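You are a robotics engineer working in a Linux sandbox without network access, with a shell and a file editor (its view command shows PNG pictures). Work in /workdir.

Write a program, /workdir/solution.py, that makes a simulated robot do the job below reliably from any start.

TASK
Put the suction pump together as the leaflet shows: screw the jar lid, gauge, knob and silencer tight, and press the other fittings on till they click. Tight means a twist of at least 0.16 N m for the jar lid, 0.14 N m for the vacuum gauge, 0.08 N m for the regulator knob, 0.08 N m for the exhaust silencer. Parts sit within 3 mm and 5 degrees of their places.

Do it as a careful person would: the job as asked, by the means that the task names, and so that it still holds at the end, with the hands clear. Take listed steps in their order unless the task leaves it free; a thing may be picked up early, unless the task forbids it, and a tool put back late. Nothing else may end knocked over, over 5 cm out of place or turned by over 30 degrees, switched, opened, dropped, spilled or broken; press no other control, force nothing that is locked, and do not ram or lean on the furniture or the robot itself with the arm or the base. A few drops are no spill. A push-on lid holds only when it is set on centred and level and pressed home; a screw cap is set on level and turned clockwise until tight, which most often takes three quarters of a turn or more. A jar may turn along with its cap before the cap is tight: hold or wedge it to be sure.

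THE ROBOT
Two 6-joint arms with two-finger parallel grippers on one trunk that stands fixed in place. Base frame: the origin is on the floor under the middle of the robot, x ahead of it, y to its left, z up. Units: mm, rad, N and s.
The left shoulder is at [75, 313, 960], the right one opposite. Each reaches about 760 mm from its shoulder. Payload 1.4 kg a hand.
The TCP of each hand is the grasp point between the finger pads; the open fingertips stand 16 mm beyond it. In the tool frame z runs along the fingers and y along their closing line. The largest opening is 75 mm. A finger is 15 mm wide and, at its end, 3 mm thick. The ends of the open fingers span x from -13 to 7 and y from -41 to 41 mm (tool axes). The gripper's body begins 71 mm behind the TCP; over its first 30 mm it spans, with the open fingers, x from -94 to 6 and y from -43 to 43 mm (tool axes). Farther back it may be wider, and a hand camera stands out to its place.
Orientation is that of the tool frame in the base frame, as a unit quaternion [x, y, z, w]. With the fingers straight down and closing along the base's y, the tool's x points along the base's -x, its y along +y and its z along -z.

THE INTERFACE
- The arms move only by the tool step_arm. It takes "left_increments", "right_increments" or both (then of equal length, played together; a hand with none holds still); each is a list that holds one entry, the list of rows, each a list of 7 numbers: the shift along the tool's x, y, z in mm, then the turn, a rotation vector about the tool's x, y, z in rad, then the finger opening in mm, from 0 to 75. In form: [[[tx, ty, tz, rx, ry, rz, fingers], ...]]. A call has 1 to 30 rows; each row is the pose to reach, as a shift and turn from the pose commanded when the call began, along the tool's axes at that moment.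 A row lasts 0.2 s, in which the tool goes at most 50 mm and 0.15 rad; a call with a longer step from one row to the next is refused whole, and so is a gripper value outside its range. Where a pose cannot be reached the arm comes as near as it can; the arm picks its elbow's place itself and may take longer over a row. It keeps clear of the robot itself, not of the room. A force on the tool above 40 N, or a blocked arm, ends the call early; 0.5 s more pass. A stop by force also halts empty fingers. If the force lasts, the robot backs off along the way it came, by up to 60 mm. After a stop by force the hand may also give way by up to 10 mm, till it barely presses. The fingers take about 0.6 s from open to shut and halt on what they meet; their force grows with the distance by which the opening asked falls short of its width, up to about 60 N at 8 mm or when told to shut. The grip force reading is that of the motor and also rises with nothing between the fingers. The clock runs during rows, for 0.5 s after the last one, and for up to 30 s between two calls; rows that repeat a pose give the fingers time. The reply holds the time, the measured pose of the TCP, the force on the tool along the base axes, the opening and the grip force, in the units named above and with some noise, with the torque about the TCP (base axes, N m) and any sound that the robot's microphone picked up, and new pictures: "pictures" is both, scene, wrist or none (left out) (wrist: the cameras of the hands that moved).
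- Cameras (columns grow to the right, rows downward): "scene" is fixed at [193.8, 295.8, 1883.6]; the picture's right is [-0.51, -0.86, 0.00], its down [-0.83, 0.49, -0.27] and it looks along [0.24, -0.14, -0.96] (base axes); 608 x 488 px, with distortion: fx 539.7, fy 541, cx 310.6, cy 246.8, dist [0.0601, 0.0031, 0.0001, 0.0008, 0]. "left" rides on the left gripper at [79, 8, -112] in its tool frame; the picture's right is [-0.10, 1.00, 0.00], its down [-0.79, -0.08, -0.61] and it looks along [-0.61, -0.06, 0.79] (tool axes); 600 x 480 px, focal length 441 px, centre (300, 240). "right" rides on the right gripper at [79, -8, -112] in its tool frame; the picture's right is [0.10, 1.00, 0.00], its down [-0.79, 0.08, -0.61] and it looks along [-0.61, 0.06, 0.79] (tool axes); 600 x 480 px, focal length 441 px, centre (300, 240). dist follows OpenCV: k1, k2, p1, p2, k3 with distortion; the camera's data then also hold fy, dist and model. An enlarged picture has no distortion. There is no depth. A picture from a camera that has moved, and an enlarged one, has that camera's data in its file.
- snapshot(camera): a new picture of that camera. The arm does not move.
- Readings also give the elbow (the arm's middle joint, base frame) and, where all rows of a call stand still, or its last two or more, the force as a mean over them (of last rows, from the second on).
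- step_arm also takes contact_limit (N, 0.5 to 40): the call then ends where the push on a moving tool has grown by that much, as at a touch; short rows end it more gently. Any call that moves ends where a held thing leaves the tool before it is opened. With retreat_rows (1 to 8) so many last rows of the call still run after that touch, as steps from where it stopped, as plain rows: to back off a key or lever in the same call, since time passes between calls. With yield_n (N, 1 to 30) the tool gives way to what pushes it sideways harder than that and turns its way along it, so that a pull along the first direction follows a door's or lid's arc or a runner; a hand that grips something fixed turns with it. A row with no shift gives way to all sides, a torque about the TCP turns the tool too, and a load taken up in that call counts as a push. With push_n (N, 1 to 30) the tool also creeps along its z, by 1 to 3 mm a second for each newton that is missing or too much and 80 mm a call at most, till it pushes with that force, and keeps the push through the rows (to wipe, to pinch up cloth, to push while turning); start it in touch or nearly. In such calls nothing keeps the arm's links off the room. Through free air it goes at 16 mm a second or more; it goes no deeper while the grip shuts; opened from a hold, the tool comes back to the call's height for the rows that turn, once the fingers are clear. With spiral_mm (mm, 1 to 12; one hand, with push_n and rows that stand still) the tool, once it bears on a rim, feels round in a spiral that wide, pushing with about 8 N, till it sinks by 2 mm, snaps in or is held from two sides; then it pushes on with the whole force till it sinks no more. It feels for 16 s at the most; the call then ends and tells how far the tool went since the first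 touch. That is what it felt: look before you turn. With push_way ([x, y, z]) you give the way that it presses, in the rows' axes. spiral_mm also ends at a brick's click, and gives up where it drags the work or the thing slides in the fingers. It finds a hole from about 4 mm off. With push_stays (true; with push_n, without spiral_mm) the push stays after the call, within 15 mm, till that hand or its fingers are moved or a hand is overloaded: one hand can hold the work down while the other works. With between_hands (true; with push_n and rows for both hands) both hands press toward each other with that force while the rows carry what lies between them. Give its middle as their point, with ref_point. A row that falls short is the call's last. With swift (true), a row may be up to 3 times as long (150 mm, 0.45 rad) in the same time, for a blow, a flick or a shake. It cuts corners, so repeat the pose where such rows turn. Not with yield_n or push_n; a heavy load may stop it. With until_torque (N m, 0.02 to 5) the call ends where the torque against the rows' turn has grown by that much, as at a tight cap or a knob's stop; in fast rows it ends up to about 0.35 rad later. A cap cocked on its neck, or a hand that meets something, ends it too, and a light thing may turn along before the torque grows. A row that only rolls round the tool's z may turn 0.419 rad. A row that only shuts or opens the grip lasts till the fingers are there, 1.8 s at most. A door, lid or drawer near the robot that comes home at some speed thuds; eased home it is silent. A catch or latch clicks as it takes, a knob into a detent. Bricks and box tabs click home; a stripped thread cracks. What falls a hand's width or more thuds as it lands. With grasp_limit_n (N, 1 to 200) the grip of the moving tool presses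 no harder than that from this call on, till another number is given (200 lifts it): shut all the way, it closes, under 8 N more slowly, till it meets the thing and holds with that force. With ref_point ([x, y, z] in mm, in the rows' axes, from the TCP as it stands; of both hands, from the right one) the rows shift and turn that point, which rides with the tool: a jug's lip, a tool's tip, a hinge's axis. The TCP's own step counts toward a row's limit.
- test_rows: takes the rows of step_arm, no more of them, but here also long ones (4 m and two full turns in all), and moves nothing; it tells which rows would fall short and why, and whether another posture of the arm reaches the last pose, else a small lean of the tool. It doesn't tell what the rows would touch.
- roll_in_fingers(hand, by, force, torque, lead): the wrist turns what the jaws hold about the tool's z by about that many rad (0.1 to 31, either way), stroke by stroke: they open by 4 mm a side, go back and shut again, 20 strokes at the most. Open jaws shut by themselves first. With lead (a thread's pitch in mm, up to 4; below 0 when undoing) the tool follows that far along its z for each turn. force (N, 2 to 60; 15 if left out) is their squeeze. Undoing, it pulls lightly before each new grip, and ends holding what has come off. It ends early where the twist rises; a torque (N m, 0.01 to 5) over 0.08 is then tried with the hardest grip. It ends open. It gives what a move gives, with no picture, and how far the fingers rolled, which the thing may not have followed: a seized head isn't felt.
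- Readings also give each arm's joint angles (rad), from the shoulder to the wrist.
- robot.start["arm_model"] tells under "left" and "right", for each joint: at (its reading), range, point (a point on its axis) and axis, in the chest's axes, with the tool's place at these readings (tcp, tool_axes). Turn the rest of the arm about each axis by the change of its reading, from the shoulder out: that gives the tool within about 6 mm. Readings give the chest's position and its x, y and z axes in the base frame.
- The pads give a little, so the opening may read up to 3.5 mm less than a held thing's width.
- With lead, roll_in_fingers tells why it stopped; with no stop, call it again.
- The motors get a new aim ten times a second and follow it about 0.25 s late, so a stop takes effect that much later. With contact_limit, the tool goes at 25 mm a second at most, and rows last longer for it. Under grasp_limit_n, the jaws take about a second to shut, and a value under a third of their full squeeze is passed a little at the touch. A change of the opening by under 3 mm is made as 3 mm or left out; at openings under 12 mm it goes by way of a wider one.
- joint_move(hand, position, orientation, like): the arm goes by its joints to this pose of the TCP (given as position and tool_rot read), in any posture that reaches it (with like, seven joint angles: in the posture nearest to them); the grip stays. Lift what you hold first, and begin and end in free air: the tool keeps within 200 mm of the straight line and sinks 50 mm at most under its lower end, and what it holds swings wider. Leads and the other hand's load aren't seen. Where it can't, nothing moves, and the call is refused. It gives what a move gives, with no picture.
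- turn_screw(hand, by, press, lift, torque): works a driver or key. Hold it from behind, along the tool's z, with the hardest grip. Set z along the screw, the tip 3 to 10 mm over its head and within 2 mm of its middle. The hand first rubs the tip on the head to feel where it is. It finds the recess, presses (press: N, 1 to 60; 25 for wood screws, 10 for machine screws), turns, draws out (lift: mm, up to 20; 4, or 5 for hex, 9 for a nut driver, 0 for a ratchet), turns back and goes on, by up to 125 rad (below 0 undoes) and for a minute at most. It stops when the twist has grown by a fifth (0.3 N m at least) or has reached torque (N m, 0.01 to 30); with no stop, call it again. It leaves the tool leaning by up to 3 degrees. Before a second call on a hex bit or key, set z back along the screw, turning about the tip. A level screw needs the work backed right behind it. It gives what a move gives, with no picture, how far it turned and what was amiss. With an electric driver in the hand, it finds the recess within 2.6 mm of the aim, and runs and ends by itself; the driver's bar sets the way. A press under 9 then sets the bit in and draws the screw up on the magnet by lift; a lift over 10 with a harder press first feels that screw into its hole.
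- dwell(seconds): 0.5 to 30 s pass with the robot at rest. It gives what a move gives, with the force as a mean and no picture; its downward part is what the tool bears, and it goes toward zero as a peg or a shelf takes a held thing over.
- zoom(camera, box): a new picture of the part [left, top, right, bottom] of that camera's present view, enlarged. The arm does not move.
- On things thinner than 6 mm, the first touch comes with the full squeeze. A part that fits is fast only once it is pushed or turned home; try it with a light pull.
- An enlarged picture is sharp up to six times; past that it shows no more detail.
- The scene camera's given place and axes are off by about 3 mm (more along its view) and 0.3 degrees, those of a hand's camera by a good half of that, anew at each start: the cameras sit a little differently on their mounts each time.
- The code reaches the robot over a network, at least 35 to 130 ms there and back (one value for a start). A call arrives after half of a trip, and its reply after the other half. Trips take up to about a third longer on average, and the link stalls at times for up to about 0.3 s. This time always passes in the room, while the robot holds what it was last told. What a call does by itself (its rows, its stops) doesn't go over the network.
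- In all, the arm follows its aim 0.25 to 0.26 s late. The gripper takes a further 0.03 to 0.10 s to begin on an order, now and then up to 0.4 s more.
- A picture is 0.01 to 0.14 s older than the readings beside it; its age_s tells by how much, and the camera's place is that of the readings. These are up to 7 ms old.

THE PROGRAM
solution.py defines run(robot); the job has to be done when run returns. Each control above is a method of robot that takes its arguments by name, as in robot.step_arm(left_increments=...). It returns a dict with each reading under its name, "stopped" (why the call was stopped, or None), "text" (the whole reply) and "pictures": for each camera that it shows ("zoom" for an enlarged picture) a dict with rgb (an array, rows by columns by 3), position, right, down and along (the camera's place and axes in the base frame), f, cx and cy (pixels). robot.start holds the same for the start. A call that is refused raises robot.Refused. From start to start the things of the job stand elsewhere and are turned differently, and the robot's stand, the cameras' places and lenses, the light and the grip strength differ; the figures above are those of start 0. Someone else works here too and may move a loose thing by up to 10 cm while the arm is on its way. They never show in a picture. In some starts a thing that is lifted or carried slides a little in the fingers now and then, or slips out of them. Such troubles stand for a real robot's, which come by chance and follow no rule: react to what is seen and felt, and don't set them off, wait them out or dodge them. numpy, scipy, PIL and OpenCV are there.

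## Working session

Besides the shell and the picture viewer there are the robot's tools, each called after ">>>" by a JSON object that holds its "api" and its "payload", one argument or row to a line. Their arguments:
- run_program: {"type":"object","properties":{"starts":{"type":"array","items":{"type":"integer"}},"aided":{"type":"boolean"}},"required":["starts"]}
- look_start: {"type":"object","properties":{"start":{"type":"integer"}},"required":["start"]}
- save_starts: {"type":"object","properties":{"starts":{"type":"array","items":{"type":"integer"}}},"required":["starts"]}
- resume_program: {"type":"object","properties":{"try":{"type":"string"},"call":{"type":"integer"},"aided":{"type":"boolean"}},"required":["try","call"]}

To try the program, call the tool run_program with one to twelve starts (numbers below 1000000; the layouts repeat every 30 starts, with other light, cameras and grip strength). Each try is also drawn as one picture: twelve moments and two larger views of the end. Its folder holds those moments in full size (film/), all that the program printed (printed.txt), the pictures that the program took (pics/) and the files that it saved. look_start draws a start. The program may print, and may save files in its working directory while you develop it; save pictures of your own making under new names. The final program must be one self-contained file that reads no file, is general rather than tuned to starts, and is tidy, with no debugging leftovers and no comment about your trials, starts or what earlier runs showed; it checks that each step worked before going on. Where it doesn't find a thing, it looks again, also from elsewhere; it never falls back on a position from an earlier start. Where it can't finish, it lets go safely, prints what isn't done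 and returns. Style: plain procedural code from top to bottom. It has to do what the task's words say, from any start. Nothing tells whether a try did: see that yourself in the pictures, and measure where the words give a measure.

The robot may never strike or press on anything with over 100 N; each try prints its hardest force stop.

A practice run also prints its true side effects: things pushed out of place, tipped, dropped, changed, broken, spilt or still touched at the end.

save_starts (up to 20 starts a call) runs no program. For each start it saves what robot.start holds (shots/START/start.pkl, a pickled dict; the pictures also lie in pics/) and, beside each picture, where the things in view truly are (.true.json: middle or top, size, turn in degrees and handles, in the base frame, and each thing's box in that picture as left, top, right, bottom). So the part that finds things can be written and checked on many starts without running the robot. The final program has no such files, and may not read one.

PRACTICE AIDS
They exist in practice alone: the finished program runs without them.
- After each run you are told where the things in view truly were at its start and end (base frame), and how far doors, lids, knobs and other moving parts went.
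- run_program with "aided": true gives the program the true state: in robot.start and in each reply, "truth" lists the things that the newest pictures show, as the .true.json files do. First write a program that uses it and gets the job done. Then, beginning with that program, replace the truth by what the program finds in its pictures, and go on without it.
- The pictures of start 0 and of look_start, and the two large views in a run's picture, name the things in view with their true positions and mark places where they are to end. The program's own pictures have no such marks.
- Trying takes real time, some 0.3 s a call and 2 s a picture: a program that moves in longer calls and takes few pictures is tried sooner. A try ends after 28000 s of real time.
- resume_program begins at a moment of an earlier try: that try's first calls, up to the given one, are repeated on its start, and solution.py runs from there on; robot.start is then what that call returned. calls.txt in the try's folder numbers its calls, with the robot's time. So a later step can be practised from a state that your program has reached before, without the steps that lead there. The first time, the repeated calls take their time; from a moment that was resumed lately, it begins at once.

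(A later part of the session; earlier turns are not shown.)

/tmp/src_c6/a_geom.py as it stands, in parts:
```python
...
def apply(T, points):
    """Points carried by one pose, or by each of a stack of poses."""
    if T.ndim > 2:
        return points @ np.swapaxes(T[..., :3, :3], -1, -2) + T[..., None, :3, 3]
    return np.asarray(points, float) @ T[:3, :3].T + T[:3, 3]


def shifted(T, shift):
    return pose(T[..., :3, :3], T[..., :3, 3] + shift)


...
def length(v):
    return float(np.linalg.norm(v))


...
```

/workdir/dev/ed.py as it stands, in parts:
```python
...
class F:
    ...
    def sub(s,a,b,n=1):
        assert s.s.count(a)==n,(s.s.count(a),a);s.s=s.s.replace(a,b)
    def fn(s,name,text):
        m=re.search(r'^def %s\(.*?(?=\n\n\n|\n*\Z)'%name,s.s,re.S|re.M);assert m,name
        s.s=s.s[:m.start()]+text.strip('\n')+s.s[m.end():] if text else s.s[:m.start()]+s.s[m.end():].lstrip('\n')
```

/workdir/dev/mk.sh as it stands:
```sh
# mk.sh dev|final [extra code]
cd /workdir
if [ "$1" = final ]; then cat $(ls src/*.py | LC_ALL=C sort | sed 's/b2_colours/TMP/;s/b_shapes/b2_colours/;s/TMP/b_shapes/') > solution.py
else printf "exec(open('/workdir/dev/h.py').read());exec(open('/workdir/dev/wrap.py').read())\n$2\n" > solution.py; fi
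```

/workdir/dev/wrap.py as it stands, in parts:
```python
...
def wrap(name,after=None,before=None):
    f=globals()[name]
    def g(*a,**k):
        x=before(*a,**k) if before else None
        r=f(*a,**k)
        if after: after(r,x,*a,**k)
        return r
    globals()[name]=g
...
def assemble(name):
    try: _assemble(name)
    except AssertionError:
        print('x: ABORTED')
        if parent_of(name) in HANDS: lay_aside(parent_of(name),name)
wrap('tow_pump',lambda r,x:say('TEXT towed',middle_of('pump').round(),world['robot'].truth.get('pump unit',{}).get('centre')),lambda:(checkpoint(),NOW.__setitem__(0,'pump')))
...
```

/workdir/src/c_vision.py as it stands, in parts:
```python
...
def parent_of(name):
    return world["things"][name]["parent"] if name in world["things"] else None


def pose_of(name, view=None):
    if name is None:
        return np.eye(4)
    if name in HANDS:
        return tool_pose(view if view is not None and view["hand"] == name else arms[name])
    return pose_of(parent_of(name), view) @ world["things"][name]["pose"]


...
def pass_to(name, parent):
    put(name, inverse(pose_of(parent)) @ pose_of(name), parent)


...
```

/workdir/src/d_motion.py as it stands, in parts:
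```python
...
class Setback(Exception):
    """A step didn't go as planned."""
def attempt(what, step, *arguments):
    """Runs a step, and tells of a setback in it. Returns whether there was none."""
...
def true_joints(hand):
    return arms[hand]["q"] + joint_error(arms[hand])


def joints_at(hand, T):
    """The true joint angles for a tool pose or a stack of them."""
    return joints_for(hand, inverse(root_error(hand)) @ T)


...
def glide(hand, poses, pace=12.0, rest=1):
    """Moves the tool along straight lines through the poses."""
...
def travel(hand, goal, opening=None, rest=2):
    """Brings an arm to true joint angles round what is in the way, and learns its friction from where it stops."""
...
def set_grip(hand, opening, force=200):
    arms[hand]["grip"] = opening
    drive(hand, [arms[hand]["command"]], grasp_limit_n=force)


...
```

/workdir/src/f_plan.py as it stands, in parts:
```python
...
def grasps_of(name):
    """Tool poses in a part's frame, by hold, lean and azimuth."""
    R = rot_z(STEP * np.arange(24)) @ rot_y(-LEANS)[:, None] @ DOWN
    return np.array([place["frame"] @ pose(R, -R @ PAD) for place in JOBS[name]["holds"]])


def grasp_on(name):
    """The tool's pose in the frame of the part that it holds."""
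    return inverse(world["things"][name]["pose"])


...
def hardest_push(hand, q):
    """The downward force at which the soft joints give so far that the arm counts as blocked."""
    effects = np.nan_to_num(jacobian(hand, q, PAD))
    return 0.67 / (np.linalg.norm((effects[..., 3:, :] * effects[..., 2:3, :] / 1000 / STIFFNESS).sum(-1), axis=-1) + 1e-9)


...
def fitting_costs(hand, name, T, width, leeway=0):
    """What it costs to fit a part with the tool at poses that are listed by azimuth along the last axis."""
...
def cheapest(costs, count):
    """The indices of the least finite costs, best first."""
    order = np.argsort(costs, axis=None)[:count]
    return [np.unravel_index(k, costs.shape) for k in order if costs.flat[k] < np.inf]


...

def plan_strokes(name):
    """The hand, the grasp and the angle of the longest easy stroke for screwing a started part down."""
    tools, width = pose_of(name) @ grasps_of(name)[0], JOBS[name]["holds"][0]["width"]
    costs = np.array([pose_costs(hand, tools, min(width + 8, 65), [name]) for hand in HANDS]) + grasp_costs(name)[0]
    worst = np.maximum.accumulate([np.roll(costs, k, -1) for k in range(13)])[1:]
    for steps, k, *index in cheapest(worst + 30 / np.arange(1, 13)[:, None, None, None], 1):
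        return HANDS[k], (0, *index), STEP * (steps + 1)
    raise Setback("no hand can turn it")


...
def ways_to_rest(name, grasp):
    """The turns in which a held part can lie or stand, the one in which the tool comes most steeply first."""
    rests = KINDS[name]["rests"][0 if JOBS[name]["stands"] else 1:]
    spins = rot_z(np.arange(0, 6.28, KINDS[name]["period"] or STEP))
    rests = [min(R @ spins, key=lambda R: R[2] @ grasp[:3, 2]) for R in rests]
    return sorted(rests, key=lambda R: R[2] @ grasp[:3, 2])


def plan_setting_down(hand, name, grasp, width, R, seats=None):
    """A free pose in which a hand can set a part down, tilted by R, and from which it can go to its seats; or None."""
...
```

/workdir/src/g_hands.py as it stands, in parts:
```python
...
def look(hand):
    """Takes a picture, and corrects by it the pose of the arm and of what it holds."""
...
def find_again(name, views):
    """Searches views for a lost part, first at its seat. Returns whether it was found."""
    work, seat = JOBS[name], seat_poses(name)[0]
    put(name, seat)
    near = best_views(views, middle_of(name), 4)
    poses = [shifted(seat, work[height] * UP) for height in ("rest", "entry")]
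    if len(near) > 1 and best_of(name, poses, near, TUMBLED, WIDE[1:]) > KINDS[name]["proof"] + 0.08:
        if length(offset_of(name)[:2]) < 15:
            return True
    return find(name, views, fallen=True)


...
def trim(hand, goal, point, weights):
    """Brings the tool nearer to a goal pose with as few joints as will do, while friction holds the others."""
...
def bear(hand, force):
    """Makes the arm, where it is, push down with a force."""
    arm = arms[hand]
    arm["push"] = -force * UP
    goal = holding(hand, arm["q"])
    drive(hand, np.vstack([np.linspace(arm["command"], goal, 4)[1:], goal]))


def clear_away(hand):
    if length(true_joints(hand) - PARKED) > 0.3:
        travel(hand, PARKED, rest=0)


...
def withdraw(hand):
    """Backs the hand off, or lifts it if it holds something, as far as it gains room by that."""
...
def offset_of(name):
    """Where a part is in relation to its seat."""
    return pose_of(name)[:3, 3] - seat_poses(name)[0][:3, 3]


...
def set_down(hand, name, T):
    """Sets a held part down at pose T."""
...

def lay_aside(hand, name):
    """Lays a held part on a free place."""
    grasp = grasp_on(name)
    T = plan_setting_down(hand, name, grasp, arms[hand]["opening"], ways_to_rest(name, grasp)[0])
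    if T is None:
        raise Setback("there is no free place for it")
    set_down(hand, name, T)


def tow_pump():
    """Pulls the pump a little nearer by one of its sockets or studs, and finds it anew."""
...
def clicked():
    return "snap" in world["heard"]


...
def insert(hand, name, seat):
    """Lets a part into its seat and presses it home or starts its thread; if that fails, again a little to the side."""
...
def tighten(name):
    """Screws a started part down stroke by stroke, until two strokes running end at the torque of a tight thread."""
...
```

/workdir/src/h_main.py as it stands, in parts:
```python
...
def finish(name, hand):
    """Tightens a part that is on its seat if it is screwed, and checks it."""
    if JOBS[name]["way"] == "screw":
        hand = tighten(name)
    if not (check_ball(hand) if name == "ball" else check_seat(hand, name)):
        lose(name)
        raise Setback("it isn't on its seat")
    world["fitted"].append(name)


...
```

```bash
cd /workdir && cat solution.py && cat dev/h.py dev/ed.py dev/s.py dev/dryall.sh && cat runs/034*/o.txt | head -40; nproc
```

```text
exec(open('/workdir/dev/h.py').read());exec(open('/workdir/dev/wrap.py').read())
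def body(robot):
    restore(robot,'/workdir/runs/033_start41/cp_159.pkl');n='gasket';h='left';NOW[0]=n
    look(h);set_grip(h,36);R=tool_pose(arms[h])[:3,:3];goal=pose(R,pose_of(n)[:3,3]+5*UP-R@(0,0,15))
    glide(h,[shifted(goal,20*UP)]);trim(h,shifted(goal,18*UP),goal[:3,3],(.8,.8,.2,10,10,1));glide(h,[shifted(goal,8*UP)],4)
    for f in (2,4,7,10,14,18,22,26):
        bear(h,f);say(robot.truth[LONG[n]]['foot_top_z'],robot.truth[LONG[n]]['tilt'],difference(tool_pose(arms[h]),goal)[:3],arms[h]['opening'])
    bear(h,0);withdraw(h);check_seat(h,n)
def run(robot): dev_run(robot,body)
"""dev harness: exec all src files into the caller's namespace"""
import glob,pickle,sys,time,os
for _f in sorted(glob.glob('/workdir/src/*.py')): exec(compile(open(_f).read(),_f,'exec'))
np.set_printoptions(precision=2,suppress=True,linewidth=200)
from PIL import Image
LONG={'pump':'pump unit','jar':'collection jar','cage':'float cage','ball':'float ball','gasket':'jar gasket','holster':'wand holster','wand':'suction wand','lid':'jar lid','elbow':'patient elbow','filter':'bacteria filter','pipe':'link pipe','gauge':'vacuum gauge','knob':'regulator knob','silencer':'exhaust silencer','handle':'carrying handle','jar tray':'jar tray','fittings tray':'fittings tray','leaflet':'suction pump leaflet'}
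CN='BARE TEAL CREAM DARK BLUE BRASS WHITE GREY GLASS RED ORANGE YELLOW GREEN PURPLE SKY BRONZE STEEL BLACK PAPER'.split()
def hcat(ims):
    h=max(i.shape[0] for i in ims)
    return np.hstack([np.pad(i,((0,h-i.shape[0]),(0,3),(0,0))) for i in ims])
def vcat(ims):
    h=max(i.shape[1] for i in ims)
    return np.vstack([np.pad(i,((0,3),(0,h-i.shape[1]),(0,0))) for i in ims])
def grid(ims,cols): return vcat([hcat(ims[i:i+cols]) for i in range(0,len(ims),cols)])
def show(im,name='/workdir/v/a.png'): Image.fromarray(im).save(name)
def drawn(view,names=None,scale=1,box=None,fingers=False,spacing=3):
    im=np.clip(255*(np.maximum(view['image'],0)/170)**0.75,0,255).astype(np.uint8)
    o=np.zeros(2)
    if box is not None:
        cx,cy,r=box;o=np.rint([cx-r,cy-r]);r=int(r)
        im=cv2.warpAffine(im,np.array([[1,0,-o[0]],[0,1,-o[1]]],float),(2*r,2*r))
    im=cv2.resize(im,None,fx=scale,fy=scale,interpolation=cv2.INTER_CUBIC)
    C=inverse(camera_pose(view))
    ls=[outline(view,SHAPES[n],C@pose_of(n,view),solids_in(view,[n]),spacing) for n in (world['things'] if names is None else names) if n in world['things']]
    if fingers: ls.append(outline(view,view['fingers'],inverse(mount(view['hand'])),[],4,False))
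    for l in ls:
        for u in ((l['uv']-o+0.5)*scale).astype(int):
            if 0<=u[0]<im.shape[1]-1 and 0<=u[1]<im.shape[0]-1:
                im[u[1],u[0]]=(255,0,255)
                if scale>1.9: im[u[1]:u[1]+2,u[0]:u[0]+2]=(255,0,255)
    return im
def crop(view,name,size=300,names=None,pad=1.15):
    P=apply(inverse(camera_pose(view))@pose_of(name,view),SHAPES[name]['middle']);u=project(view,P);r=int(np.clip(pad*SHAPES[name]['radius']*view['f']/max(P[2],30),25,300))
    return drawn(view,[name] if names is None else names,size/2/r,(u[0],u[1],r))
def truth_pose(t,name):
    R=rot_z(np.radians(t['yaw']));p=np.array(t['centre'])-R@SHAPES[name]['middle'];p[2]=t['foot_top_z'][0]
    return pose(R,p)
def blank():
    world.clear();world['things']={};world['wall']=900
    for h in HANDS: arms[h]=dict(hand=h,calibration=np.zeros(len(CALIBRATION_SPREAD)),gain=np.ones(3,np.float32),error=np.zeros(6),lag=np.zeros(6),levers=np.zeros(6),q=np.array([-.7,-.15,1.9,1.4,1.57,0]),opening=75)
def load009(st):
    truth,out=pickle.load(open(f'/workdir/runs/009_start{st}/z.pkl','rb'))
    blank();views=[]
    for h,T,r in out:
        q=np.delete(r[h+'_joint angles'],2);a=arms[h]
        a['lag']=np.clip(a['lag']+(q-a['q'])/.003,-1,1);a['q']=q;a['levers']=weight_levers(h,q);a['opening']=r[h+'_opening']
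        views.append(make_view(h,r['pictures'][h]))
    for h in HANDS: balance_colours(h,[v for v in views if v['hand']==h])
    return truth,views
def load011(st):
    truth,out=pickle.load(open(f'/workdir/runs/011_start{st}/z.pkl','rb'))
    blank();views=[]
    for h,T,r,n,z in out:
        q=np.delete(r[h+'_joint angles'],2);a=arms[h]
        a['lag']=np.clip(a['lag']+(q-a['q'])/.003,-1,1);a['q']=q;a['levers']=weight_levers(h,q);a['opening']=r[h+'_opening']
        views.append(make_view(h,r['pictures'][h]));views[-1].update(target=n,zoom=z,opening=a['opening'],cam={k:v for k,v in r['pictures'][h].items() if k!='rgb'})
    for h in HANDS: balance_colours(h,[v for v in views if v['hand']==h])
    return truth,views
def report(views):
    for h in HANDS:
        c=arms[h]['calibration'];k=np.array([1,1,1,1e3,1e3,1e3])
        print('   ',(c[OFFSET]*1e3).round(),(c[PLAY]*1e3).round(1),(c[MOUNT]*k).round(1),(c[ROOT]*k).round()[:5],(c[SAG][1:5]*1e3).round(),'err',(np.std([v['error'] for v in views if v['hand']==h],0)*1e3).round(1))
def zoomed(v):
    z=v['zoom'];s=z['f']/v['f'];c=np.array([z['cx'],z['cy']])-.5;h,w=z['rgb'].shape[:2]
    M=np.array([[s,0,c[0]-s*v['c'][0]],[0,s,c[1]-s*v['c'][1]]])
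    return {**v,'f':z['f'],'c':c,'error':v['error'].copy(),'image':cv2.GaussianBlur(z['rgb'].astype(np.float32),(0,0),0.7)*arms[v['hand']]['gain'],'clear':cv2.warpAffine(v['clear'].astype(np.uint8),M,(w,h))>0}

def loadcal(st,tag='cal'):
    truth,views=load011(st) if st in (0,2,6,10) else load009(st)
    w,a,errs=pickle.load(open(f'/workdir/dev/{tag}{st}.pkl','rb'));world.update(w);arms.update(a)
    for v,e in zip(views,errs): v['error']=e
    return truth,views
def savecal(st,views,tag='cal'): pickle.dump((world,arms,[v['error'] for v in views]),open(f'/workdir/dev/{tag}{st}.pkl','wb'))
STARTS=(0,2,6,10,1,3,4,5,7,8,9,11,13,15,18)
ORDER=('ball','gasket','lid','knob','wand','silencer','elbow','pipe','jar','holster','cage','filter','gauge','handle')
def versus(truth,n):
    t=truth[LONG[n]];tray='jar tray' if t['centre'][1]>100 else 'fittings tray';G=truth_pose(truth[tray],tray)@inverse(pose_of(tray))
    T=G@pose_of(n);d=apply(T,SHAPES[n]['middle'])-t['centre']
    return d,np.degrees(tilt(T))-t.get('tilt',0),np.degrees(wrapped(heading(T)-np.radians(t['yaw']),KINDS[n]['period'])) if KINDS[n]['period'] else 0
def loadraw(st):
    f=sorted(glob.glob(f'/workdir/runs/01[45]_start{st}/z.pkl')+glob.glob(f'/workdir/data/scan{st}.pkl'))[-1]
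    truth,raw=pickle.load(open(f,'rb'));blank();views=[];world.update({'unseen top':900,'random':np.random.default_rng(0),'heard':''})
    for h,a,p in raw:
        arms[h].update(a);arms[h]['opening']=float(a['opening']);views.append(make_view(h,p))
    for h in HANDS: balance_colours(h,[v for v in views if v['hand']==h]);arms[h].update(q=PARKED.copy(),grip=75)
    return truth,views
RAWS=(0,1,2,3,4,7,8,9,11,13)
def loadworld(st,tag):
    truth,views=loadraw(st)
    w,a,errs=pickle.load(open(f'/workdir/dev/{tag}{st}.pkl','rb'));world.update(w);arms.update(a)
    for v,e in zip(views,errs): v['error']=e
    return truth,views
def loadrun(run,last=80,first=0):
    """views of a run's snapshots, rebuilt from its log (and pics in older runs)"""
    import json
    d=glob.glob(f'/workdir/runs/{run}*')[0];M,log=pickle.load(open(d+'/log.pkl','rb'));blank();views=[];truth={}
    world.update({'unseen top':900,'random':np.random.default_rng(0),'heard':'','fitted':[]})
    js={f:json.load(open(f)) for f in sorted(glob.glob(d+'/pics/*t.json'))}
    for n,(name,kw,r) in log.items():
        if n>last: break
        for t in r.get('truth',[]): truth[t['name']]=t
        if name!='snapshot': take_in(r)
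        elif n>=first:
            h=kw['camera'];p=(forward(h,arms[h]['q'])@CAMERA_MOUNT[h])[:3,3]
            if 'pictures' in r: pic=r['pictures'][h]
            else:
                f=min(js,key=lambda f:length(js[f]['position']-p))
                if length(js[f]['position']-p)>8: continue
                pic={**js[f],'rgb':np.array(Image.open(f[:-4]+'png'))[...,:3]}
            views.append(make_view(h,pic));views[-1]['n']=n
    for h in HANDS: balance_colours(h,[v for v in views if v['hand']==h]);arms[h].update(q=PARKED.copy(),grip=75)
    return truth,views
"""tiny edit helper: with F('d') as f: f.sub(a,b); f.fn('name',text)"""
import glob,re
class F:
    def __init__(s,k): s.p=glob.glob(f'/workdir/src/{k}_*.py')[0] if '/' not in k else k;s.s=open(s.p).read()
    def __enter__(s): return s
    def __exit__(s,t,*a):
        if t is None: open(s.p,'w').write(s.s)
    def sub(s,a,b,n=1):
        assert s.s.count(a)==n,(s.s.count(a),a);s.s=s.s.replace(a,b)
    def fn(s,name,text):
        m=re.search(r'^def %s\(.*?(?=\n\n\n|\n*\Z)'%name,s.s,re.S|re.M);assert m,name
        s.s=s.s[:m.start()]+text.strip('\n')+s.s[m.end():] if text else s.s[:m.start()]+s.s[m.end():].lstrip('\n')
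"""s.py RUN: one line per part"""
import sys,glob,re
for d in sorted(sum([glob.glob(f'/workdir/runs/{a}*/o.txt') for a in sys.argv[1:]],[])):
    print('##',d.split('/')[3],end='');cur=None;turns=0
    for l in open(d):
        l=l.rstrip();m=re.match(r' *(\d+) #(\d+) (\S+) ?(.*)',l)
        if not m:
            s=re.match(r'   seat \w+ (.*)',l)
            print(' seat',re.sub(r' +',' ',s[1]),end='') if s else print(' !'+l[:100].split(': ',1)[-1]+'!' if not l.startswith(('  ','Trace','Not','The')) else '\n'+l[:130],end='');continue
        t,n,k,r=m.groups();w=r.split()
        if k=='turn':
            turns+=int(w[1].split('/')[0])%359
            if w[0]=='True': print(' T%d'%turns,end='')
        elif k=='==':
            if w[0]!=cur: cur=w[0];turns=0;print(f'\n{t}s #{n} {cur}:',end='')
            if w[1]=='MISSING': print(f' SEARCH#{n}',end='')
            if w[1] in('left','right'): print(f' {w[1][0].upper()}#{n}',end='')
        elif k=='grasp': print(' %s%s/%s%s'%(w[0][0],w[1],w[2],'' if w[4]=='None' else '('+' '.join(w[4:])+')'),end='')
        elif k=='lead_in': print(' in%.0f'%float(r.split('[')[1].split(']')[0].split()[2]) if w[0]=='True' else ' MISS'+re.sub(r' +',' ',r[r.index('['):r.index(']')+1]),end='')
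        elif k=='bear' and int(w[0])>14: print(' %sN'%w[0],end='')
        elif k=='TEXT': print(' <%s>'%r[:60].replace('heard: ',''),end='')
        elif k=='found': print(' {%s}'%re.sub(r' +',' ',r).replace('.0',''),end='')
        elif k=='strokes': print(' st:%s/%s/%s'%(w[0][0],w[1],w[2]),end='')
        elif k in('survey','end;'): print('\n'+l if k=='end;' else l,end='')
    print()
export OMP_NUM_THREADS=1 OPENBLAS_NUM_THREADS=1; cd /workdir; python dev/dry.py 0 1 2 3 4 & python dev/dry.py 7 8 9 11 13; wait; python dev/s.py dry | grep '##\|!\|end\|File\|Error' | cut -c1-200 | sed -z 's/_\n/ /g'
 316 #160 look l pump 0.61/398 d[-1  0 -6] tilt 0/1 e4
 320 #163 trim [-1.4  0.4 -2.4] -> [ 0.2 -0.2  0.1] 0.8deg 1
 324 #165 bear 2   F [ 0. -0.  1.]
 324 #165 [868.0, 874.0] 1 [0.53 0.   8.19] 36.3
 325 #166 bear 4   F [-0.  0.  0.]
 325 #166 [868.0, 874.0] 1 [ 2.01 -0.11  7.81] 36.3
 326 #167 bear 7   F [-1.  1.  3.]
 326 #167 [868.0, 874.0] 1 [ 2.65 -0.28  7.3 ] 36.3
 328 #168 bear 10   F [0. 0. 7.]
 328 #168 [867.0, 873.0] 1 [ 2.84 -0.41  6.35] 36.3
 329 #169 bear 14   F [-0.  0.  8.]
 329 #169 [865.0, 872.0] 1 [ 2.95 -0.46  4.53] 36.3
 331 #170 bear 18   F [ 0. -1. 12.]
 331 #170 [862.0, 867.0] 0 [ 3.25 -0.54  0.39] 36.3
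 332 #171 bear 22   F [-1. -1. 20.]
 332 #171 [862.0, 867.0] 0 [ 3.38 -0.38 -0.19] 36.3
 333 #172 bear 26   F [-0.  0. 24.]
 333 #172 [862.0, 867.0] 0 [ 3.5  -0.4  -0.32] 36.3
 335 #173 bear 0   F [-1. -0.  3.]
 337 #175 look l pump 0.64/363 d[-2  0  1] tilt 0/0 e6
   seat gasket 0.50  d[-2  0  1] tilt 0/0
 337 #175 end; real 57 in calls 55
2
```

```bash
cd /workdir && sed -n 95,216p src/b_shapes.py
```

```text
            drum(16, 0, 45, *HOLSTER_SOCKET[:2]), drum(10.7, 90, 116, *FILTER_PORT[:2]), drum(4, 90, 114.5, *KNOB_STUD[:2]),
            drum(6, 90, 114.5, *GAUGE_STUD[:2]), drum(5, 90, 114.5, *SILENCER_STUD[:2])]
    return shape(lofts, bulk + [drum(9.2, 90, 119, *at[:2]) for at in HANDLE_SOCKETS])


def tray_shape(sockets, pegs):
    lofts = [slab(130, 150, 12.8, [(None, 0), (0.2, 0), (0, 11.7), (3.7, 11.7), (4, 6), (4.5, 5), (5.5, 4.3), (7, 4), (None, 4)],
                  TEAL)]
    lofts += [socket(r, r - 2.4, r - 2.8, h, TEAL, (x, y, 4)) for x, y, r, h in sockets]
    lofts += [peg(r, h, TEAL, (x, y, 4)) for x, y, r, h in pegs]
    bulk = [block(130, 150, -20, 4, corner=12)] + [drum(r, 0, 4 + h, x, y) for x, y, r, h in sockets + pegs]
    bulk += [block(2, 150, 0, 12, s * 128, 0) for s in (-1, 1)] + [block(130, 2, 0, 12, 0, s * 148) for s in (-1, 1)]
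    return shape(lofts, bulk)


def pipe_shape(bend=9.5, tube=5.9):
    stations = [(0, -41.5, 20)]
    for side, angles in ((-1, np.linspace(0, np.pi / 2, 6)), (1, np.linspace(np.pi / 2, np.pi, 6))):
        stations += [(a, side * (41.5 - bend) - bend * np.cos(a), 47.2 - tube - bend + bend * np.sin(a)) for a in angles]
    stations.append((np.pi, 41.5, 20))
    lofts = [loft([apply(pose(rot_y(a), (x, 0, z)), circle(tube, 16)) for a, x, z in stations], SKY)]
    for x, r, bore, colour in ((-41.5, 7.7, 4.2, BLUE), (41.5, 9, 5.7, WHITE)):
        lofts.append(lathe([(0, 14), (bore, 14), (bore, 2.5), (r - 1, 0), (r, 0), (r, 17), (tube + 0.3, 20), (0, 20)],
                           colour, (x, 0, 0)))
    return shape(lofts, [block(45, 6, 36, 48, corner=6), drum(7.7, 0, 19, -41.5), drum(9.2, 0, 19, 41.5),
                         drum(6, 0, 41, -41.5), drum(6, 0, 41, 41.5)])


def handle_shape():
    lofts = [slab(50.9, 8.7, 3, [(None, 51), (3, 51), (0.9, 51.9), (0, 54), (0, 62), (0.9, 64.1), (3, 65), (None, 65)], DARK)]
    lofts += [lathe([(0, 0), (4.3, 0), (5.4, 1.8), (5.4, 15.7), (7.9, 15.7), (7.9, 51)], DARK, (x, 0, 0)) for x in (-42, 42)]
    bulk = [block(51, 9, 51, 65, corner=3)] + [drum(r, low, 55, x) for x in (-42, 42) for r, low in ((5.5, 0), (8, 15))]
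    return shape(lofts, bulk)


SHAPES = {
    "pump": pump_shape(),
    "jar tray": tray_shape([(85, 90, 16, 20), (85, -5, 8, 4)], [(0, -5, 19, 10), (0, -5, 12, 18), (60.3, -95, 3.2, 12)]),
    "fittings tray": tray_shape([(-87, 100, 9.5, 15.5), (-3, 100, 9.5, 15.5), (85, 100, 7.3, 39.5), (-85, 5, 10.4, 14)],
                                [(-70.3, -100, 3.2, 14), (12.9, -100, 4.3, 14)]),
    "leaflet": shape([slab(210, 2, 0, [(None, 0), (0, 0), (0, 318), (None, 318)], WHITE, (0, -94, 2), rot_x(-0.61))],
                     [block(210, 97 - 0.35 * z, z, z + 53, 0, 0.35 * z) for z in range(0, 265, 53)]),
    "jar": shape([slab(28, 28, 0, [(None, 0), (0, 0), (0, 84), (None, 84)], GLASS),
                  lathe([(20.5, 84), (24, 84), (24, 99.3), (22, 99.3), (20.5, 98), (20.5, 84)], GLASS)],
                 [block(28, 28, 0, 84), drum(24, 70, 100)]),
    "cage": shape([lathe([(0, 0), (11, 0), (12, 1.5), (12, 30), (17, 30), (19.5, 33), (19.5, 36), (24, 36), (24, 38), (12, 38),
                          (11.9, 48), (10.5, 48), (9, 45), (9, 3), (0, 3)], WHITE)],
                  [drum(12, 0, 48), drum(19.5, 30, 38), drum(24, 36, 38)]),
    "ball": shape([lathe([(7.9 * np.sin(a), 8 - 7.9 * np.cos(a)) for a in np.linspace(0, np.pi, 13)], RED)], [drum(8, 1, 15)]),
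    "gasket": shape([lathe([(14, 0), (23.8, 0), (23.8, 5), (14, 5), (14, 0), (23.8, 0)], ORANGE)], [drum(24, 0, 5)]),
    "lid": shape([lathe([(0, 22), (24.5, 22), (24.5, 2.5), (27, 0), (29, 0), (29, 24), (27.4, 26.3), (0, 26.3)], BLUE),
                  peg(4, 13.3, WHITE, (0, 0, 26.3)), peg(4, 13.3, WHITE, (0, -20.3, 26.3))],
                 [drum(29, 0, 26), drum(4, 20, 40), drum(4, 20, 40, 0, -20)]),
    "silencer": shape([lathe([(0, 11), (5.2, 11), (5.2, 2.5), (8, 0), (10.5, 0), (10.5, 11.7), (11, 11.7), (12.5, 13.5), (12.5, 36),
                              (9.6, 40), (0, 40)], [STEEL] * 5 + [BRONZE] * 5)], [drum(10.5, 0, 20), drum(12.5, 13, 40)]),
    "knob": shape([lathe([(0, 11), (4.2, 11), (4.2, 2.5), (7, 0), (9.7, 0), (9.7, 12), (12, 12), (14, 14), (14, 25.2), (12, 28),
                          (0, 28)], GREEN)], [drum(10, 0, 20), drum(14, 12, 28)]),
    "gauge": shape([lathe([(0, 11), (6.3, 11), (6.3, 2.5), (9, 0), (11.4, 0), (11.4, 12), (19, 12), (21.8, 14.5), (21.8, 28.6),
                           (20.7, 30), (19.6, 30), (0, 30)], [BRASS] * 5 + [CASE] * 5 + [WHITE])],
                   [drum(11.4, 0, 20), drum(22, 13, 30)]),
    "elbow": shape([lathe([(0, 14), (4.2, 14), (4.2, 2.5), (6.3, 0), (7, 0), (7, 23.5), (5.3, 26), (0, 26)], YELLOW),
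                    lathe([(4.5, 4), (4.5, 12), (3, 20), (0, 20)], YELLOW, (0, 0, 19), rot_x(np.pi / 2))],
                   [drum(7, 0, 26), block(4.5, 10, 14.5, 23.5, 0, -10)]),
    "filter": shape([lathe([(0, 0), (4.7, 0), (5.9, 1.8), (5.9, 12), (22, 16.5), (22, 19.5), (22, 23.7), (22, 26.5), (7, 32),
                            (5.4, 32), (5.4, 44), (4.2, 46), (0, 46)], [WHITE] * 5 + [GREEN] + [WHITE] * 6)],
                    [drum(5.9, 0, 46), drum(14, 14, 29.5), drum(22, 16.5, 26.5)]),
    "holster": shape([lathe([(0, 0), (10.5, 0), (11.8, 1.5), (11.8, 85), (11, 85), (8.5, 82.5), (8.5, 4), (0, 4)], GREY)],
                     [drum(12, 0, 85)]),
    "pipe": pipe_shape(),
    "wand": shape([lathe([(0, 0), (2.5, 0), (3.3, 2), (3.3, 62), (7.4, 72), (7.4, 120), (3.9, 124), (2.8, 138), (0, 138)], PURPLE)],
                  [drum(3.5, 0, 138), drum(7.5, 67, 122)]),
    "handle": handle_shape(),
}
TRAYS = ("jar tray", "fittings tray")
LANDMARKS = ("pump",) + TRAYS
PARTS = ("jar", "cage", "ball", "gasket", "lid", "silencer", "knob", "gauge", "elbow", "filter", "holster", "pipe", "wand",
         "handle")


def kind(colours, fold, proof, leans=()):
    """A thing's telling colours, its symmetry about its axis (0 if round), how much outline proves it, and how it may lie."""
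    rests = [np.eye(3)] + [rot_about(np.radians((*lean, 0))) for lean in leans]
    return {"colours": np.atleast_1d(colours), "period": 2 * np.pi / fold if fold else 0, "rests": rests, "proof": proof}


KINDS = {
    "pump": kind(CREAM, 1, 0.4),
    "jar tray": kind(TEAL, 2, 0.2),
    "fittings tray": kind(TEAL, 2, 0.2),
    "jar": kind(GLASS, 4, 0.3, ((90, 0),)),
    "cage": kind(WHITE, 0, 0.36, ((71, 0), (138, 0), (180, 0))),
    "ball": kind(RED, 0, 0.25),
    "gasket": kind(ORANGE, 0, 0.25),
    "lid": kind(BLUE, 1, 0.3, ((90, 0), (-152, 0), (0, 152), (0, -152))),
    "silencer": kind(BRONZE, 0, 0.25, ((90, 0), (180, 0))),
    "knob": kind(GREEN, 0, 0.3, ((73, 0), (90, 0), (180, 0))),
    "gauge": kind((WHITE, BRASS), 0, 0.28, ((54, 0), (90, 0), (180, 0))),
    "elbow": kind(YELLOW, 1, 0.3, ((18, 88), (18, -88), (180, 0))),
    "filter": kind(WHITE, 0, 0.27, ((45, 0), (132, 0))),
    "holster": kind(GREY, 0, 0.36, ((90, 0),)),
    "pipe": kind(SKY, 1, 0.32, ((96, 0), (-96, 0))),
    "wand": kind(PURPLE, 0, 0.3, ((90, 0),)),
    "handle": kind(DARK, 2, 0.32, ((88, 0), (180, 0))),
}

# Sections of a finger from root to tip: place along the tool's z, front and back along its x, inner and outer face.
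FINGER = ((-61, 7.4, -100, 3, 24), (-49, 7.4, -100, 3, 21.5), (-39, 7.4, -68, 2.5, 16.6), (-17.3, 7.9, -35, 0.7, 6.85),
          (11.7, 6.7, -9, -0.1, 1.95), (14.0, 6.7, -4.5, -0.1, 0.9))
CAMERA_MOUNT = {hand: pose(rot_z(SIDE[hand] * 0.0975) @ rot_y(-0.6585) @ rot_z(np.pi / 2), (78, SIDE[hand] * 7.6, -112))
                for hand in HANDS}


def hand_shape(opening):
    lofts = [slab(52, 80, 0, [(None, -88), (0, -88), (0, -71), (None, -71)], BLACK, (-44, 0, 0))]
    for s in (-1, 1):
        rings = []
        for z, front, back, inner, outer in FINGER:
            low, high = sorted((s * (opening / 2 + inner), s * (opening / 2 + outer)))
            rings.append([(front, high, z), (back, high, z), (back, low, z), (front, low, z)])
        lofts.append(loft([[np.mean(rings[0], 0)] * 4] + rings + [[np.mean(rings[-1], 0)] * 4], BLACK))
        lofts.append(slab(26, 32, 0, [(None, -72), (0, -72), (0, -62), (None, -62)], BLACK, (-44 + s * 25, s * (opening / 2 - 6), 0)))
    return shape(lofts, [])
```

```bash
cd /workdir && cat src/e_survey.py; cat /tmp/t.py
```

```text
# ---------------------------------------------------------------- looking round

# Places of the left hand (x, y, z; yaw, lean and side tilt in degrees) from which its camera scans the table.
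SCAN = ((350, 340, 1040, -70, -10, 20), (350, 470, 1040, -50, -10, 20), (350, 530, 1040, -50, -20, 20),
        (500, 450, 1010, -50, -10, 20), (570, 280, 1000, -80, -10, 20), (350, 110, 1030, -100, -20, 20),
        (260, 120, 1000, -30, 0, 0), (330, 200, 1060, -15, 20, 0), (240, 150, 1000, -10, 0, 0), (370, 120, 1010, 30, 0, -10),
        (470, 130, 980, 20, 10, -10), (500, 430, 1010, 70, 10, -10), (340, 370, 1040, 110, -10, -10), (450, 450, 1010, 0, 15, 0))
SEARCH_ORDER = ("ball", "gasket", "lid", "knob", "wand", "silencer", "elbow", "pipe", "jar", "holster", "cage", "gauge", "filter",
                "handle")


def scan(hand):
    """Pictures of the table from high up; the right arm mirrors the left one."""
    views = []
    for *place, yaw, lean, side in SCAN:
        R = rot_z(np.radians(yaw)) @ rot_y(-np.radians(lean)) @ rot_x(np.radians(side)) @ DOWN
        travel(hand, joints_for("left", pose(R, place)), 75)
        views.append(snap(hand))
    travel(hand, PARKED, rest=0)
    balance_colours(hand, views)
    return views


def calibrate_roughly(hand, views):
    """Sets the wrist's offsets so that the trays' colour falls on the same places in all of a hand's views."""
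    cells = np.stack(np.meshgrid(np.arange(150, 750, 9), np.arange(-560, 720, 9), [TABLE_Z + 8]), -1).reshape(-1, 3)
    layers = [np.where(likeness(colour_features(view["image"]), TEAL, 0.02) > 0.5, 1, -1) * view["clear"] for view in views]

    def discord(offsets):
        arms[hand]["calibration"][3:6] = offsets
        votes = np.array([sample(layer, project(view, apply(inverse(camera_pose(view)), cells)))
                          for view, layer in zip(views, layers)])
        ayes, noes = (votes > 0).sum(0), (votes < 0).sum(0)
        return (ayes * noes).sum() / (ayes * (ayes + noes - 1) + 1e-3).sum() + offsets @ offsets

    discord(minimize(discord, np.zeros(3), method="Nelder-Mead",
                     options={"initial_simplex": 0.06 * np.eye(4, 3) - 0.015, "xatol": 0.002, "fatol": 1}).x)


def find_leaflet(views):
    """Notes where the leaflet stands facing the robot, going by the fine detail of its print."""
    face = np.stack(np.meshgrid(np.linspace(-203, 203, 22), [0], np.linspace(8, 300, 9)), -1)[0]
    face = apply(pose(rot_x(-0.61), (0, -94, TABLE_Z)), face)
    xs, ys = np.arange(300, 1300, 10), np.arange(-600, 800, 10)
    cells, votes = np.stack(np.meshgrid(xs, ys, face[0, :, 2], indexing="ij"), -1), []
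    for view in views:
        shade = np.log(view["image"].mean(2) + 12)
        printed = (np.abs(shade - cv2.GaussianBlur(shade, (0, 0), 2)) > 0.025) & (shade > 3.9)
        layer = np.minimum(2 * cv2.GaussianBlur(printed.astype(np.float32), (0, 0), 6), 1) - 0.5
        votes.append(sample(layer * unclaimed(view, ()), project(view, apply(inverse(camera_pose(view)), cells))))
    votes = (np.sum(votes, 0) - 0.2) / (np.count_nonzero(votes, 0) + 1)
    trials = []
    for yaw in np.radians(np.arange(-120, -59, 3)):
        steps = np.rint(face @ rot_z(yaw).T / 10).astype(int)
        scores = sum(np.roll(votes[..., k], -step[:2], (0, 1)) for column in steps for k, step in enumerate(column))
        i, j = np.unravel_index(scores.argmax(), scores.shape)
        trials.append((scores.max(), pose(rot_z(yaw), (xs[i], ys[j], TABLE_Z))))
    score, T = max(trials, key=lambda trial: trial[0])
    if score > 0:
        put("leaflet", T)
        fit(copies(views), {"leaflet": STANDING}, WIDE, steady=True)


def find_pump(views):
    """Finds the pump and calibrates the arms on it. Returns whether the pictures bear that out."""
    rough = {hand: arms[hand]["calibration"].copy() for hand in HANDS}
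    for T in guesses("pump", views)[:3]:
        put("pump", T)
        if fit(copies(views), {"pump": STANDING}, WIDEST, calibrate=True)["pump"][0] > KINDS["pump"]["proof"]:
            return True
        for hand in HANDS:
            arms[hand]["calibration"] = rough[hand].copy()
    return False


def find_landmarks(views):
    """Finds the pump and the trays, and calibrates the arms on them. Returns whether the pictures bear that out."""
    world["things"].clear()
    trays = guesses("jar tray", views) if find_pump(views) else []
    trays = trays[:1] + [T for T in trays if length(T[:3, 3] - trays[0][:3, 3]) > 250][:1]
    if len(trays) < 2:
        return False
    for name, T in zip(TRAYS, trays):
        best_of(name, [T], views, STANDING, WIDEST[:5])
        best_of(name, [pose_of(name) @ pose(rot_z(yaw)) for yaw in (0, np.pi / 2)], views, STANDING, WIDEST[:5])
    support = fit(views, dict.fromkeys(LANDMARKS, STANDING), WIDE[1:], calibrate=True)
    tell_trays_apart(views)
    return all(support[name][0] > KINDS[name]["proof"] for name in LANDMARKS)


def tell_trays_apart(views):
    """Settles which tray is which, and which way round each lies, by where their sockets show."""
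    places = [world["things"].pop(name)["pose"] for name in TRAYS]
    best = {}
    for k, T in enumerate(places):
        for name in TRAYS:
            trials = []
            for turned in (T, T @ pose(rot_z(np.pi))):
                put(name, turned)
                share, count = fit(copies(best_views(views, T[:3, 3], 8)), {name: FIXED}, (1,), steady=True)[name]
                trials.append(((share - 0.25) * count, turned))
            best[name, k] = max(trials, key=lambda trial: trial[0])
            del world["things"][name]
    order = max(((0, 1), (1, 0)), key=lambda order: sum(best[key][0] for key in zip(TRAYS, order)))
    for name, k in zip(TRAYS, order):
        put(name, best[name, k][1])


def viewpoint(hand, point, distances, cost):
    """The cheapest free posture in which a hand's camera sees a point past the fingers, or None."""
    yaw, lean, side, distance = world["random"].uniform((-2, -0.5, -0.6, distances[0]), (2, 0.9, 0.6, distances[1]), (1500, 4)).T
    offset = point - shoulder(hand)
    R = rot_z(np.arctan2(offset[1], offset[0]) + yaw) @ rot_y(-lean) @ rot_x(side) @ DOWN
    sight = R @ (-0.4, 0, 0.917)
    q = joints_at(hand, pose(R, point - sight * distance[:, None] - R @ mount(hand)[:3, 3]))
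    usable = np.flatnonzero((joint_room(hand, q) > 0.04) & (sight[:, 2] < -0.4))
    for k in usable[np.argsort(cost(q[usable], sight[usable]))][:80]:
        line = np.c_[point - sight[k] * np.arange(50, distance[k], 10)[:, None]]
        if arm_clearance(hand, q[k]) > 32 and clearance(np.c_[line, np.zeros(len(line))]) > 8:
            return q[k]
    return None


def look_from_elsewhere(hand, point, views, opening, nearest=200):
    """Adds a picture of a point, taken in a posture unlike those of the views so far."""
    earlier = np.array([view["q"] for view in views if view["hand"] == hand] + [PARKED])

    def cost(q, sight):
        return 0.3 * np.linalg.norm(q - arms[hand]["q"], axis=1) - np.linalg.norm((q[:, None] - earlier) * (1, 1, 1, 2, 1.5, 0.5), axis=2).min(1)

    goal = viewpoint(hand, point, (nearest, 380), cost)
    if goal is not None:
        travel(hand, goal, opening)
        views.append(snap(hand))


def survey():
    """Calibrates the arms and finds the pump, the trays, the leaflet and the parts."""
    for hand in HANDS:
        travel(hand, PARKED, rest=0)
    views = []
    for hand in HANDS:
        own = scan(hand)
        calibrate_roughly(hand, own)
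        views += own
    if not find_landmarks(views):
        raise Setback("the pump and the trays were not found")
    world["wall"] = pose_of("jar tray")[1, 3] + 290
    find_leaflet(views)
    found = [name for name in SEARCH_ORDER if find(name, views)]
    world["unseen top"] = TABLE_Z - 60
    for hand in HANDS:
        for opening in (50, 25, 0, 75):
            look_from_elsewhere(hand, middle_of("pump") + 45 * UP, views, opening)
        travel(hand, PARKED, rest=0)
    fit(views, {**dict.fromkeys(LANDMARKS, STANDING), **dict.fromkeys(found, RESTING)}, (6, 3, 1.6, 1, 1), calibrate=True)
    for name in SEARCH_ORDER:
        if name not in found:
            find(name, views)
    return views
exec(open('/workdir/dev/h.py').read())
truth,allv=loadrun('033_start34');views=[v for v in allv if v['n']<63]
for h in HANDS: calibrate_roughly(h,[v for v in views if v['hand']==h])
report(views)
_f=fit
def fit(v,s,b=MEDIUM,calibrate=False,**k):
    r=_f(v,s,b,calibrate,**k)
    if calibrate: print({n:round(float(x[0]),2) for n,x in r.items()});report(v)
    return r
assert find_landmarks(views);find_leaflet(views)
found=[n for n in SEARCH_ORDER if find(n,views)]
fit(allv, {**dict.fromkeys(LANDMARKS, STANDING), **dict.fromkeys(found, RESTING)}, (6, 3, 1.6, 1, 1), calibrate=True)
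pickle.dump((world,arms,[v['error'] for v in allv]),open('/tmp/s34.pkl','wb'))
show(grid([drawn(v,scale=0.8,fingers=True) for v in allv[-3:]+allv[14:17]],3))
```

```bash
cd /workdir && grep -n "PAD =" src/*.py; grep -n "def resting_pose" -A10 src/c_vision.py; cat dev/dry.py
```

```text
src/a_geom.py:20:PAD = np.array([-1.5, 0, 8])
391:def resting_pose(name, R, place):
392-    """A thing's pose when it lies turned by R with its middle over a place."""
393-    solid = SHAPES[name]
394-    height = floor_height(np.r_[place[:2], 0]) - (solid["corners"] @ R[2]).min() if name in PARTS else TABLE_Z
395-    return pose(R, np.r_[place[:2] - (R @ solid["middle"])[:2], height])
396-
397-
398-def telling_colour(name, R):
399-    """The first of a thing's telling colours that shows from above when it is turned by R."""
400-    solid = SHAPES[name]
401-    return max(KINDS[name]["colours"], key=lambda colour: (solid["normals"][solid["colour"] == colour] @ R[2]).max() > 0.3)
"""dry.py ST..: planning-level run with an ideal robot and no vision"""
exec(open('/workdir/dev/h.py').read())
class Fake:
    class Refused(Exception): pass
    def __init__(s): s.q={h:PARKED.copy() for h in HANDS};s.o=dict.fromkeys(HANDS,75);s.t=0;s.turned=0;s.start=s.reply()
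    def reply(s,stopped=None,text=''):
        r=dict(t=s.t,stopped=stopped,text=text)
        for h in HANDS: r.update({h+'_joint angles':np.insert(s.q[h],2,0),h+'_position':forward(h,s.q[h])[:3,3],h+'_opening':s.o[h],h+'_wrist_force':[0,0,5],h+'_moment':[0,0,0],h+'_grip_force':0})
        return r
    def joint_move(s,**k): return s.reply()
    def step_arm(s,**k):
        h='left' if 'left_increments' in k else 'right';rows=np.array(k[h+'_increments'][0]);s.t+=0.2*len(rows)+0.7
        T=forward(h,s.q[h])@pose(Rotation.from_rotvec(np.vstack([np.zeros(3),rows[:,3:6]])).as_matrix(),np.vstack([np.zeros(3),rows[:,:3]]));m=3 if k.get('swift') else 1
        assert len(rows)<=30 and np.linalg.norm(np.diff(T[:,:3,3],axis=0),axis=1).max()<=50*m and np.linalg.norm(rot_vector(T[1:,:3,:3]@np.swapaxes(T[:-1,:3,:3],1,2)),axis=1).max()<=0.15*m,'refused'
        assert 0<=rows[:,6].min() and rows[:,6].max()<=75
        s.q[h]=joints_for(h,T[-1]);assert not np.isnan(s.q[h]).any()
        if rows[-1,6]>0: s.o[h]=rows[-1,6]
        elif 'grasp_limit_n' in k and WIDTH[0]: s.o[h]=WIDTH[0]-1
        if 'until_torque' in k:
            s.turned+=1
            if s.turned>2: return s.reply('torque')
        return s.reply()
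WIDTH=[0]
def holding(hand,q,lead=0): return q
def look(hand): SUP.update({n:(1,1) for n in PARTS+LANDMARKS});return {'image':np.zeros(1),'error':np.zeros(6)}
def best_of(*a): return 1
def check_seat(*a): return True
def press_home(hand,name): return True
_cb=check_ball
def check_ball(hand):
    try: _cb(hand)
    except KeyError: return True
_st=start_thread
def start_thread(*a): world['robot'].r.turned=0;_st(*a);return True
def search(name): pass
exec(open('/workdir/dev/wrap.py').read())
def checkpoint(): pass
def state(): return None
wrap('take',lambda *a:WIDTH.__setitem__(0,0),lambda h,n,i:WIDTH.__setitem__(0,JOBS[n]['holds'][i[0]]['width']))
wrap('tighten',lambda *a:WIDTH.__setitem__(0,0),lambda n:WIDTH.__setitem__(0,JOBS[n]['holds'][0]['width']))
def setup(things):
    robot=Proxy(Fake());begin(robot);world['things'].update(copy.deepcopy(things));world['unseen top']=680;world['wall']=pose_of('jar tray')[1,3]+290;COUNT.clear()
def things_of(st):
    f=sorted(glob.glob(f'/workdir/data/things{st}.pkl'))
    return pickle.load(open(f[0],'rb')) if f else pickle.load(open(f'/workdir/dev/sv{st}.pkl','rb'))[0]['things']
if __name__=='__main__':
    for st in sys.argv[1:]:
        os.makedirs(f'/workdir/runs/dry{st}_',exist_ok=True);sys.stdout=open(f'/workdir/runs/dry{st}_/o.txt','w');t0=time.time()
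        try:
            setup(things_of(st))
            for n in PARTS: assemble(n)
        except AssertionError as e: print('x:',e)
        except Exception: print('\n'.join(l for l in traceback.format_exc().splitlines() if l.strip(' ~^') and '<string>' not in l)[-500:])
        say('end; real %.0f'%(time.time()-t0),[n for n in PARTS if n not in world['fitted']]);sys.stdout.flush()
```

```bash
cd /workdir && time python /tmp/t.py
```

```text
    [ 0.  0.  0. 87.  4. -7.] [0. 0. 0. 0. 0. 0.] [0. 0. 0. 0. 0. 0.] [0. 0. 0. 0. 0.] [0. 0. 0. 0.] err [0. 0. 0. 0. 0. 0.]
    [  0.   0.   0.  55.  -0. -15.] [0. 0. 0. 0. 0. 0.] [0. 0. 0. 0. 0. 0.] [0. 0. 0. 0. 0.] [0. 0. 0. 0.] err [0. 0. 0. 0. 0. 0.]
{'pump': 0.66}
    [ -3.  18. -12.  83.  12.  -7.] [-2.7 -1.3 -1.5  1.2 -3.1 -0.3] [-1.4  0.9 -0.8 -4.1  5.4  1.8] [  2.  -2.  -3.  -1. -10.] [ 1. -0.  3. -1.] err [1.1 1.  1.1 2.1 1.3 1.7]
    [ -2.  12. -14.  67.  11.  -9.] [-2.3 -0.8 -1.4  0.3 -3.  -0.6] [ 1.2  0.2 -2.1  3.3  2.5 -4.2] [-2.  2. -3.  1. -8.] [ 1. -0.  2.  1.] err [1.  0.8 0.9 1.6 1.4 1.2]
{'pump': 0.65, 'jar tray': 0.43, 'fittings tray': 0.4}
    [ -5.  27. -22.  96.  -3. -10.] [-2.7 -0.9 -2.7  1.5 -2.6 -1.1] [-1.5  1.1 -0.6 -4.3  5.5  3.7] [  5.   1.  -6.   6. -29.] [ 2. -0.  5. -0.] err [2.  2.2 1.7 3.7 2.5 2.4]
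    [ -4.  21. -29.  75.   4.  -2.] [-4.2 -1.1 -1.6  1.3 -1.5 -1.5] [ 1.4 -0.  -1.9  2.5  0.7 -5.9] [ -5.  -0.  -4.  -4. -13.] [ 2. -0.  5.  2.] err [1.9 1.5 1.3 3.4 1.8 3. ]
{'pump': 0.66, 'jar tray': 0.49, 'fittings tray': 0.47, 'ball': 0.8, 'gasket': 0.54, 'lid': 0.65, 'knob': 0.6, 'wand': 0.61, 'silencer': 0.5, 'elbow': 0.71, 'pipe': 0.51, 'jar': 0.48, 'holster': 0.58, 'cage': 0.66, 'gauge': 0.47, 'filter': 0.39, 'handle': 0.35}
    [ -4.  27. -13.  87.   5.  -7.] [-4.  -2.6 -0.5  1.8 -2.8 -0.7] [-1.1  0.7 -0.7 -4.4  3.   0.3] [  2.  -0.  -3.   1. -22.] [ 2.  1. 10.  3.] err [1.8 1.6 2.1 4.4 2.5 1.9]
    [ -4.  12.  -6.  63.   3. -14.] [-4.2 -0.9 -1.3  0.6 -3.6  0.1] [ 1.5  1.2 -2.1  6.5 -0.3  1.2] [ -2.   0.  -3.  -0. -14.] [ 3.  1. 11.  8.] err [2.9 1.8 1.6 2.6 3.  2.8]
real	1m50.874s
user	1m50.272s
sys	0m1.026s
```

```bash
cd /workdir && cat > /tmp/e.py <<'EOF'
import sys;sys.path.insert(0,'/workdir/dev')
from ed import F
with F('g') as f:
    f.fn('press_home','''
def push_down(hand, forces, done):
    """Pushes down harder and harder, until that is done or the arm no longer bears up."""
    for force in np.unique(np.minimum(forces, hardest_push(hand, true_joints(hand)))):
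        bear(hand, force)
        if done() or not 0.5 * force - 5 < arms[hand]["force"][2] < 33:
            break
    bear(hand, 0)


def press_home(hand, name):
    """Pushes a held part down till it clicks or is at the bottom of its seat. Returns whether it went home."""
    if JOBS[name]["way"] == "set":
        push_down(hand, (11, 19, 28), lambda: offset_of(name)[2] < 1)
        return abs(offset_of(name)[2]) < 4
    if not clicked():
        set_grip(hand, 0)
        push_down(hand, (7, 14, 20, 25, 30, 34, 38), clicked)
    return clicked()


def tamp(name):
    """Presses a ring that lies on its seat home with the tips of half-open fingers. Returns the hand that did so."""
    hand, grasp = plan_tamping(name, 36)
    clear_away(OTHER[hand])
    travel(hand, joints_at(hand, shifted(pose_of(name) @ grasp, 26 * UP)), 36)
    look(hand)
    T = pose_of(name) @ grasp
    trim(hand, shifted(T, 22 * UP), apply(T, PAD), (0.8, 0.8, 0.2, 10, 10, 1))
    glide(hand, [shifted(T, 3 * UP)], 4)
    for force in (12, 20, 28, 0):
        bear(hand, min(force, hardest_push(hand, true_joints(hand))))
    withdraw(hand)
    return hand
''')
    f.fn('lay_aside','''
def lay_aside(hand, name):
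    """Lays a held part on a free place: so that it rests there, or else with the hand coming straight down."""
    grasp = grasp_on(name)
    for R in ways_to_rest(name, grasp) + [DOWN @ grasp[:3, :3].T]:
        T = plan_setting_down(hand, name, grasp, arms[hand]["opening"], R)
        if T is not None:
            return set_down(hand, name, T)
    raise Setback("there is no free place for it")
''')
with F('f') as f:
    f.sub('''def plan_strokes(name):''','''def plan_tamping(name, opening):
    """The hand and grasp that suit best for pressing on a part that is on its seat."""
    grasps = grasps_of(name)[0]
    tools = shifted(pose_of(name) @ grasps, 3 * UP)
    costs = [fitting_costs(hand, name, tools, opening) + np.nan_to_num(np.abs(joints_at(hand, tools) - true_joints(hand))).max(-1)
             for hand in HANDS]
    for k, *index in cheapest(np.array(costs), 1):
        return HANDS[k], grasps[tuple(index)]
    raise Setback("no hand can press it down")


def plan_strokes(name):''')
with F('h') as f:
    f.sub('''    """Tightens a part that is on its seat if it is screwed, and checks it."""
    if JOBS[name]["way"] == "screw":
        hand = tighten(name)
''','''    """Tightens or tamps a part that is on its seat if it needs that, and checks it."""
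    if JOBS[name]["way"] == "screw":
        hand = tighten(name)
    if name == "gasket":
        hand = tamp(name)
''')
with F('g') as f:
    f.sub('''        if length(offset_of(name)[:2]) < 15:
            return True
''','''        if name == "gasket" and length(offset_of(name) * (1, 1, 0.4)) < 4:
            put(name, seat)
            pass_to(name, work["on"])
        if length(offset_of(name)[:2]) < 15:
            return True
''')
with F('/workdir/dev/wrap.py') as f:
    f.sub("if parent_of(name) in HANDS: lay_aside(parent_of(name),name)","if parent_of(name) in HANDS: attempt(name,lay_aside,parent_of(name),name)")
EOF
python /tmp/e.py && time bash dev/dryall.sh
```

```text
## dry0  573 #250 end; real 52 []
## dry11  577 #248 end; real 33 []
## dry13  554 #238 end; real 36 []
## dry1  593 #250 end; real 34 []
## dry2  631 #265 end; real 88 []
## dry3 430s #192 holster: !no grasp suits it! SEARCH#192 SEARCH#192
480s #209 wand: !r/src/f_plan.py", line 333, in choose_grasp!
  File "/workdir/src/f_plan.py", line 162, in seat_costs
  File "/workdir/src/f_plan.py", line 67, in seat_poses
  File "/workdir/src/c_vision.py", line 57, in pose_of
    return pose_of(parent_of(name), view) @ world["things"][name]["pose"] !'holster'!
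 480 #209 end; real 22 ['holster', 'wand', 'handle']
## dry4  561 #249 end; real 36 []
## dry7  557 #239 end; real 46 []
## dry8  533 #231 end; real 36 []
## dry9  612 #266 end; real 47 []
real	3m53.327s
user	7m0.789s
sys	0m6.635s
```

```bash
cd /workdir && bash dev/mk.sh dev
```

```text
(no output)
```

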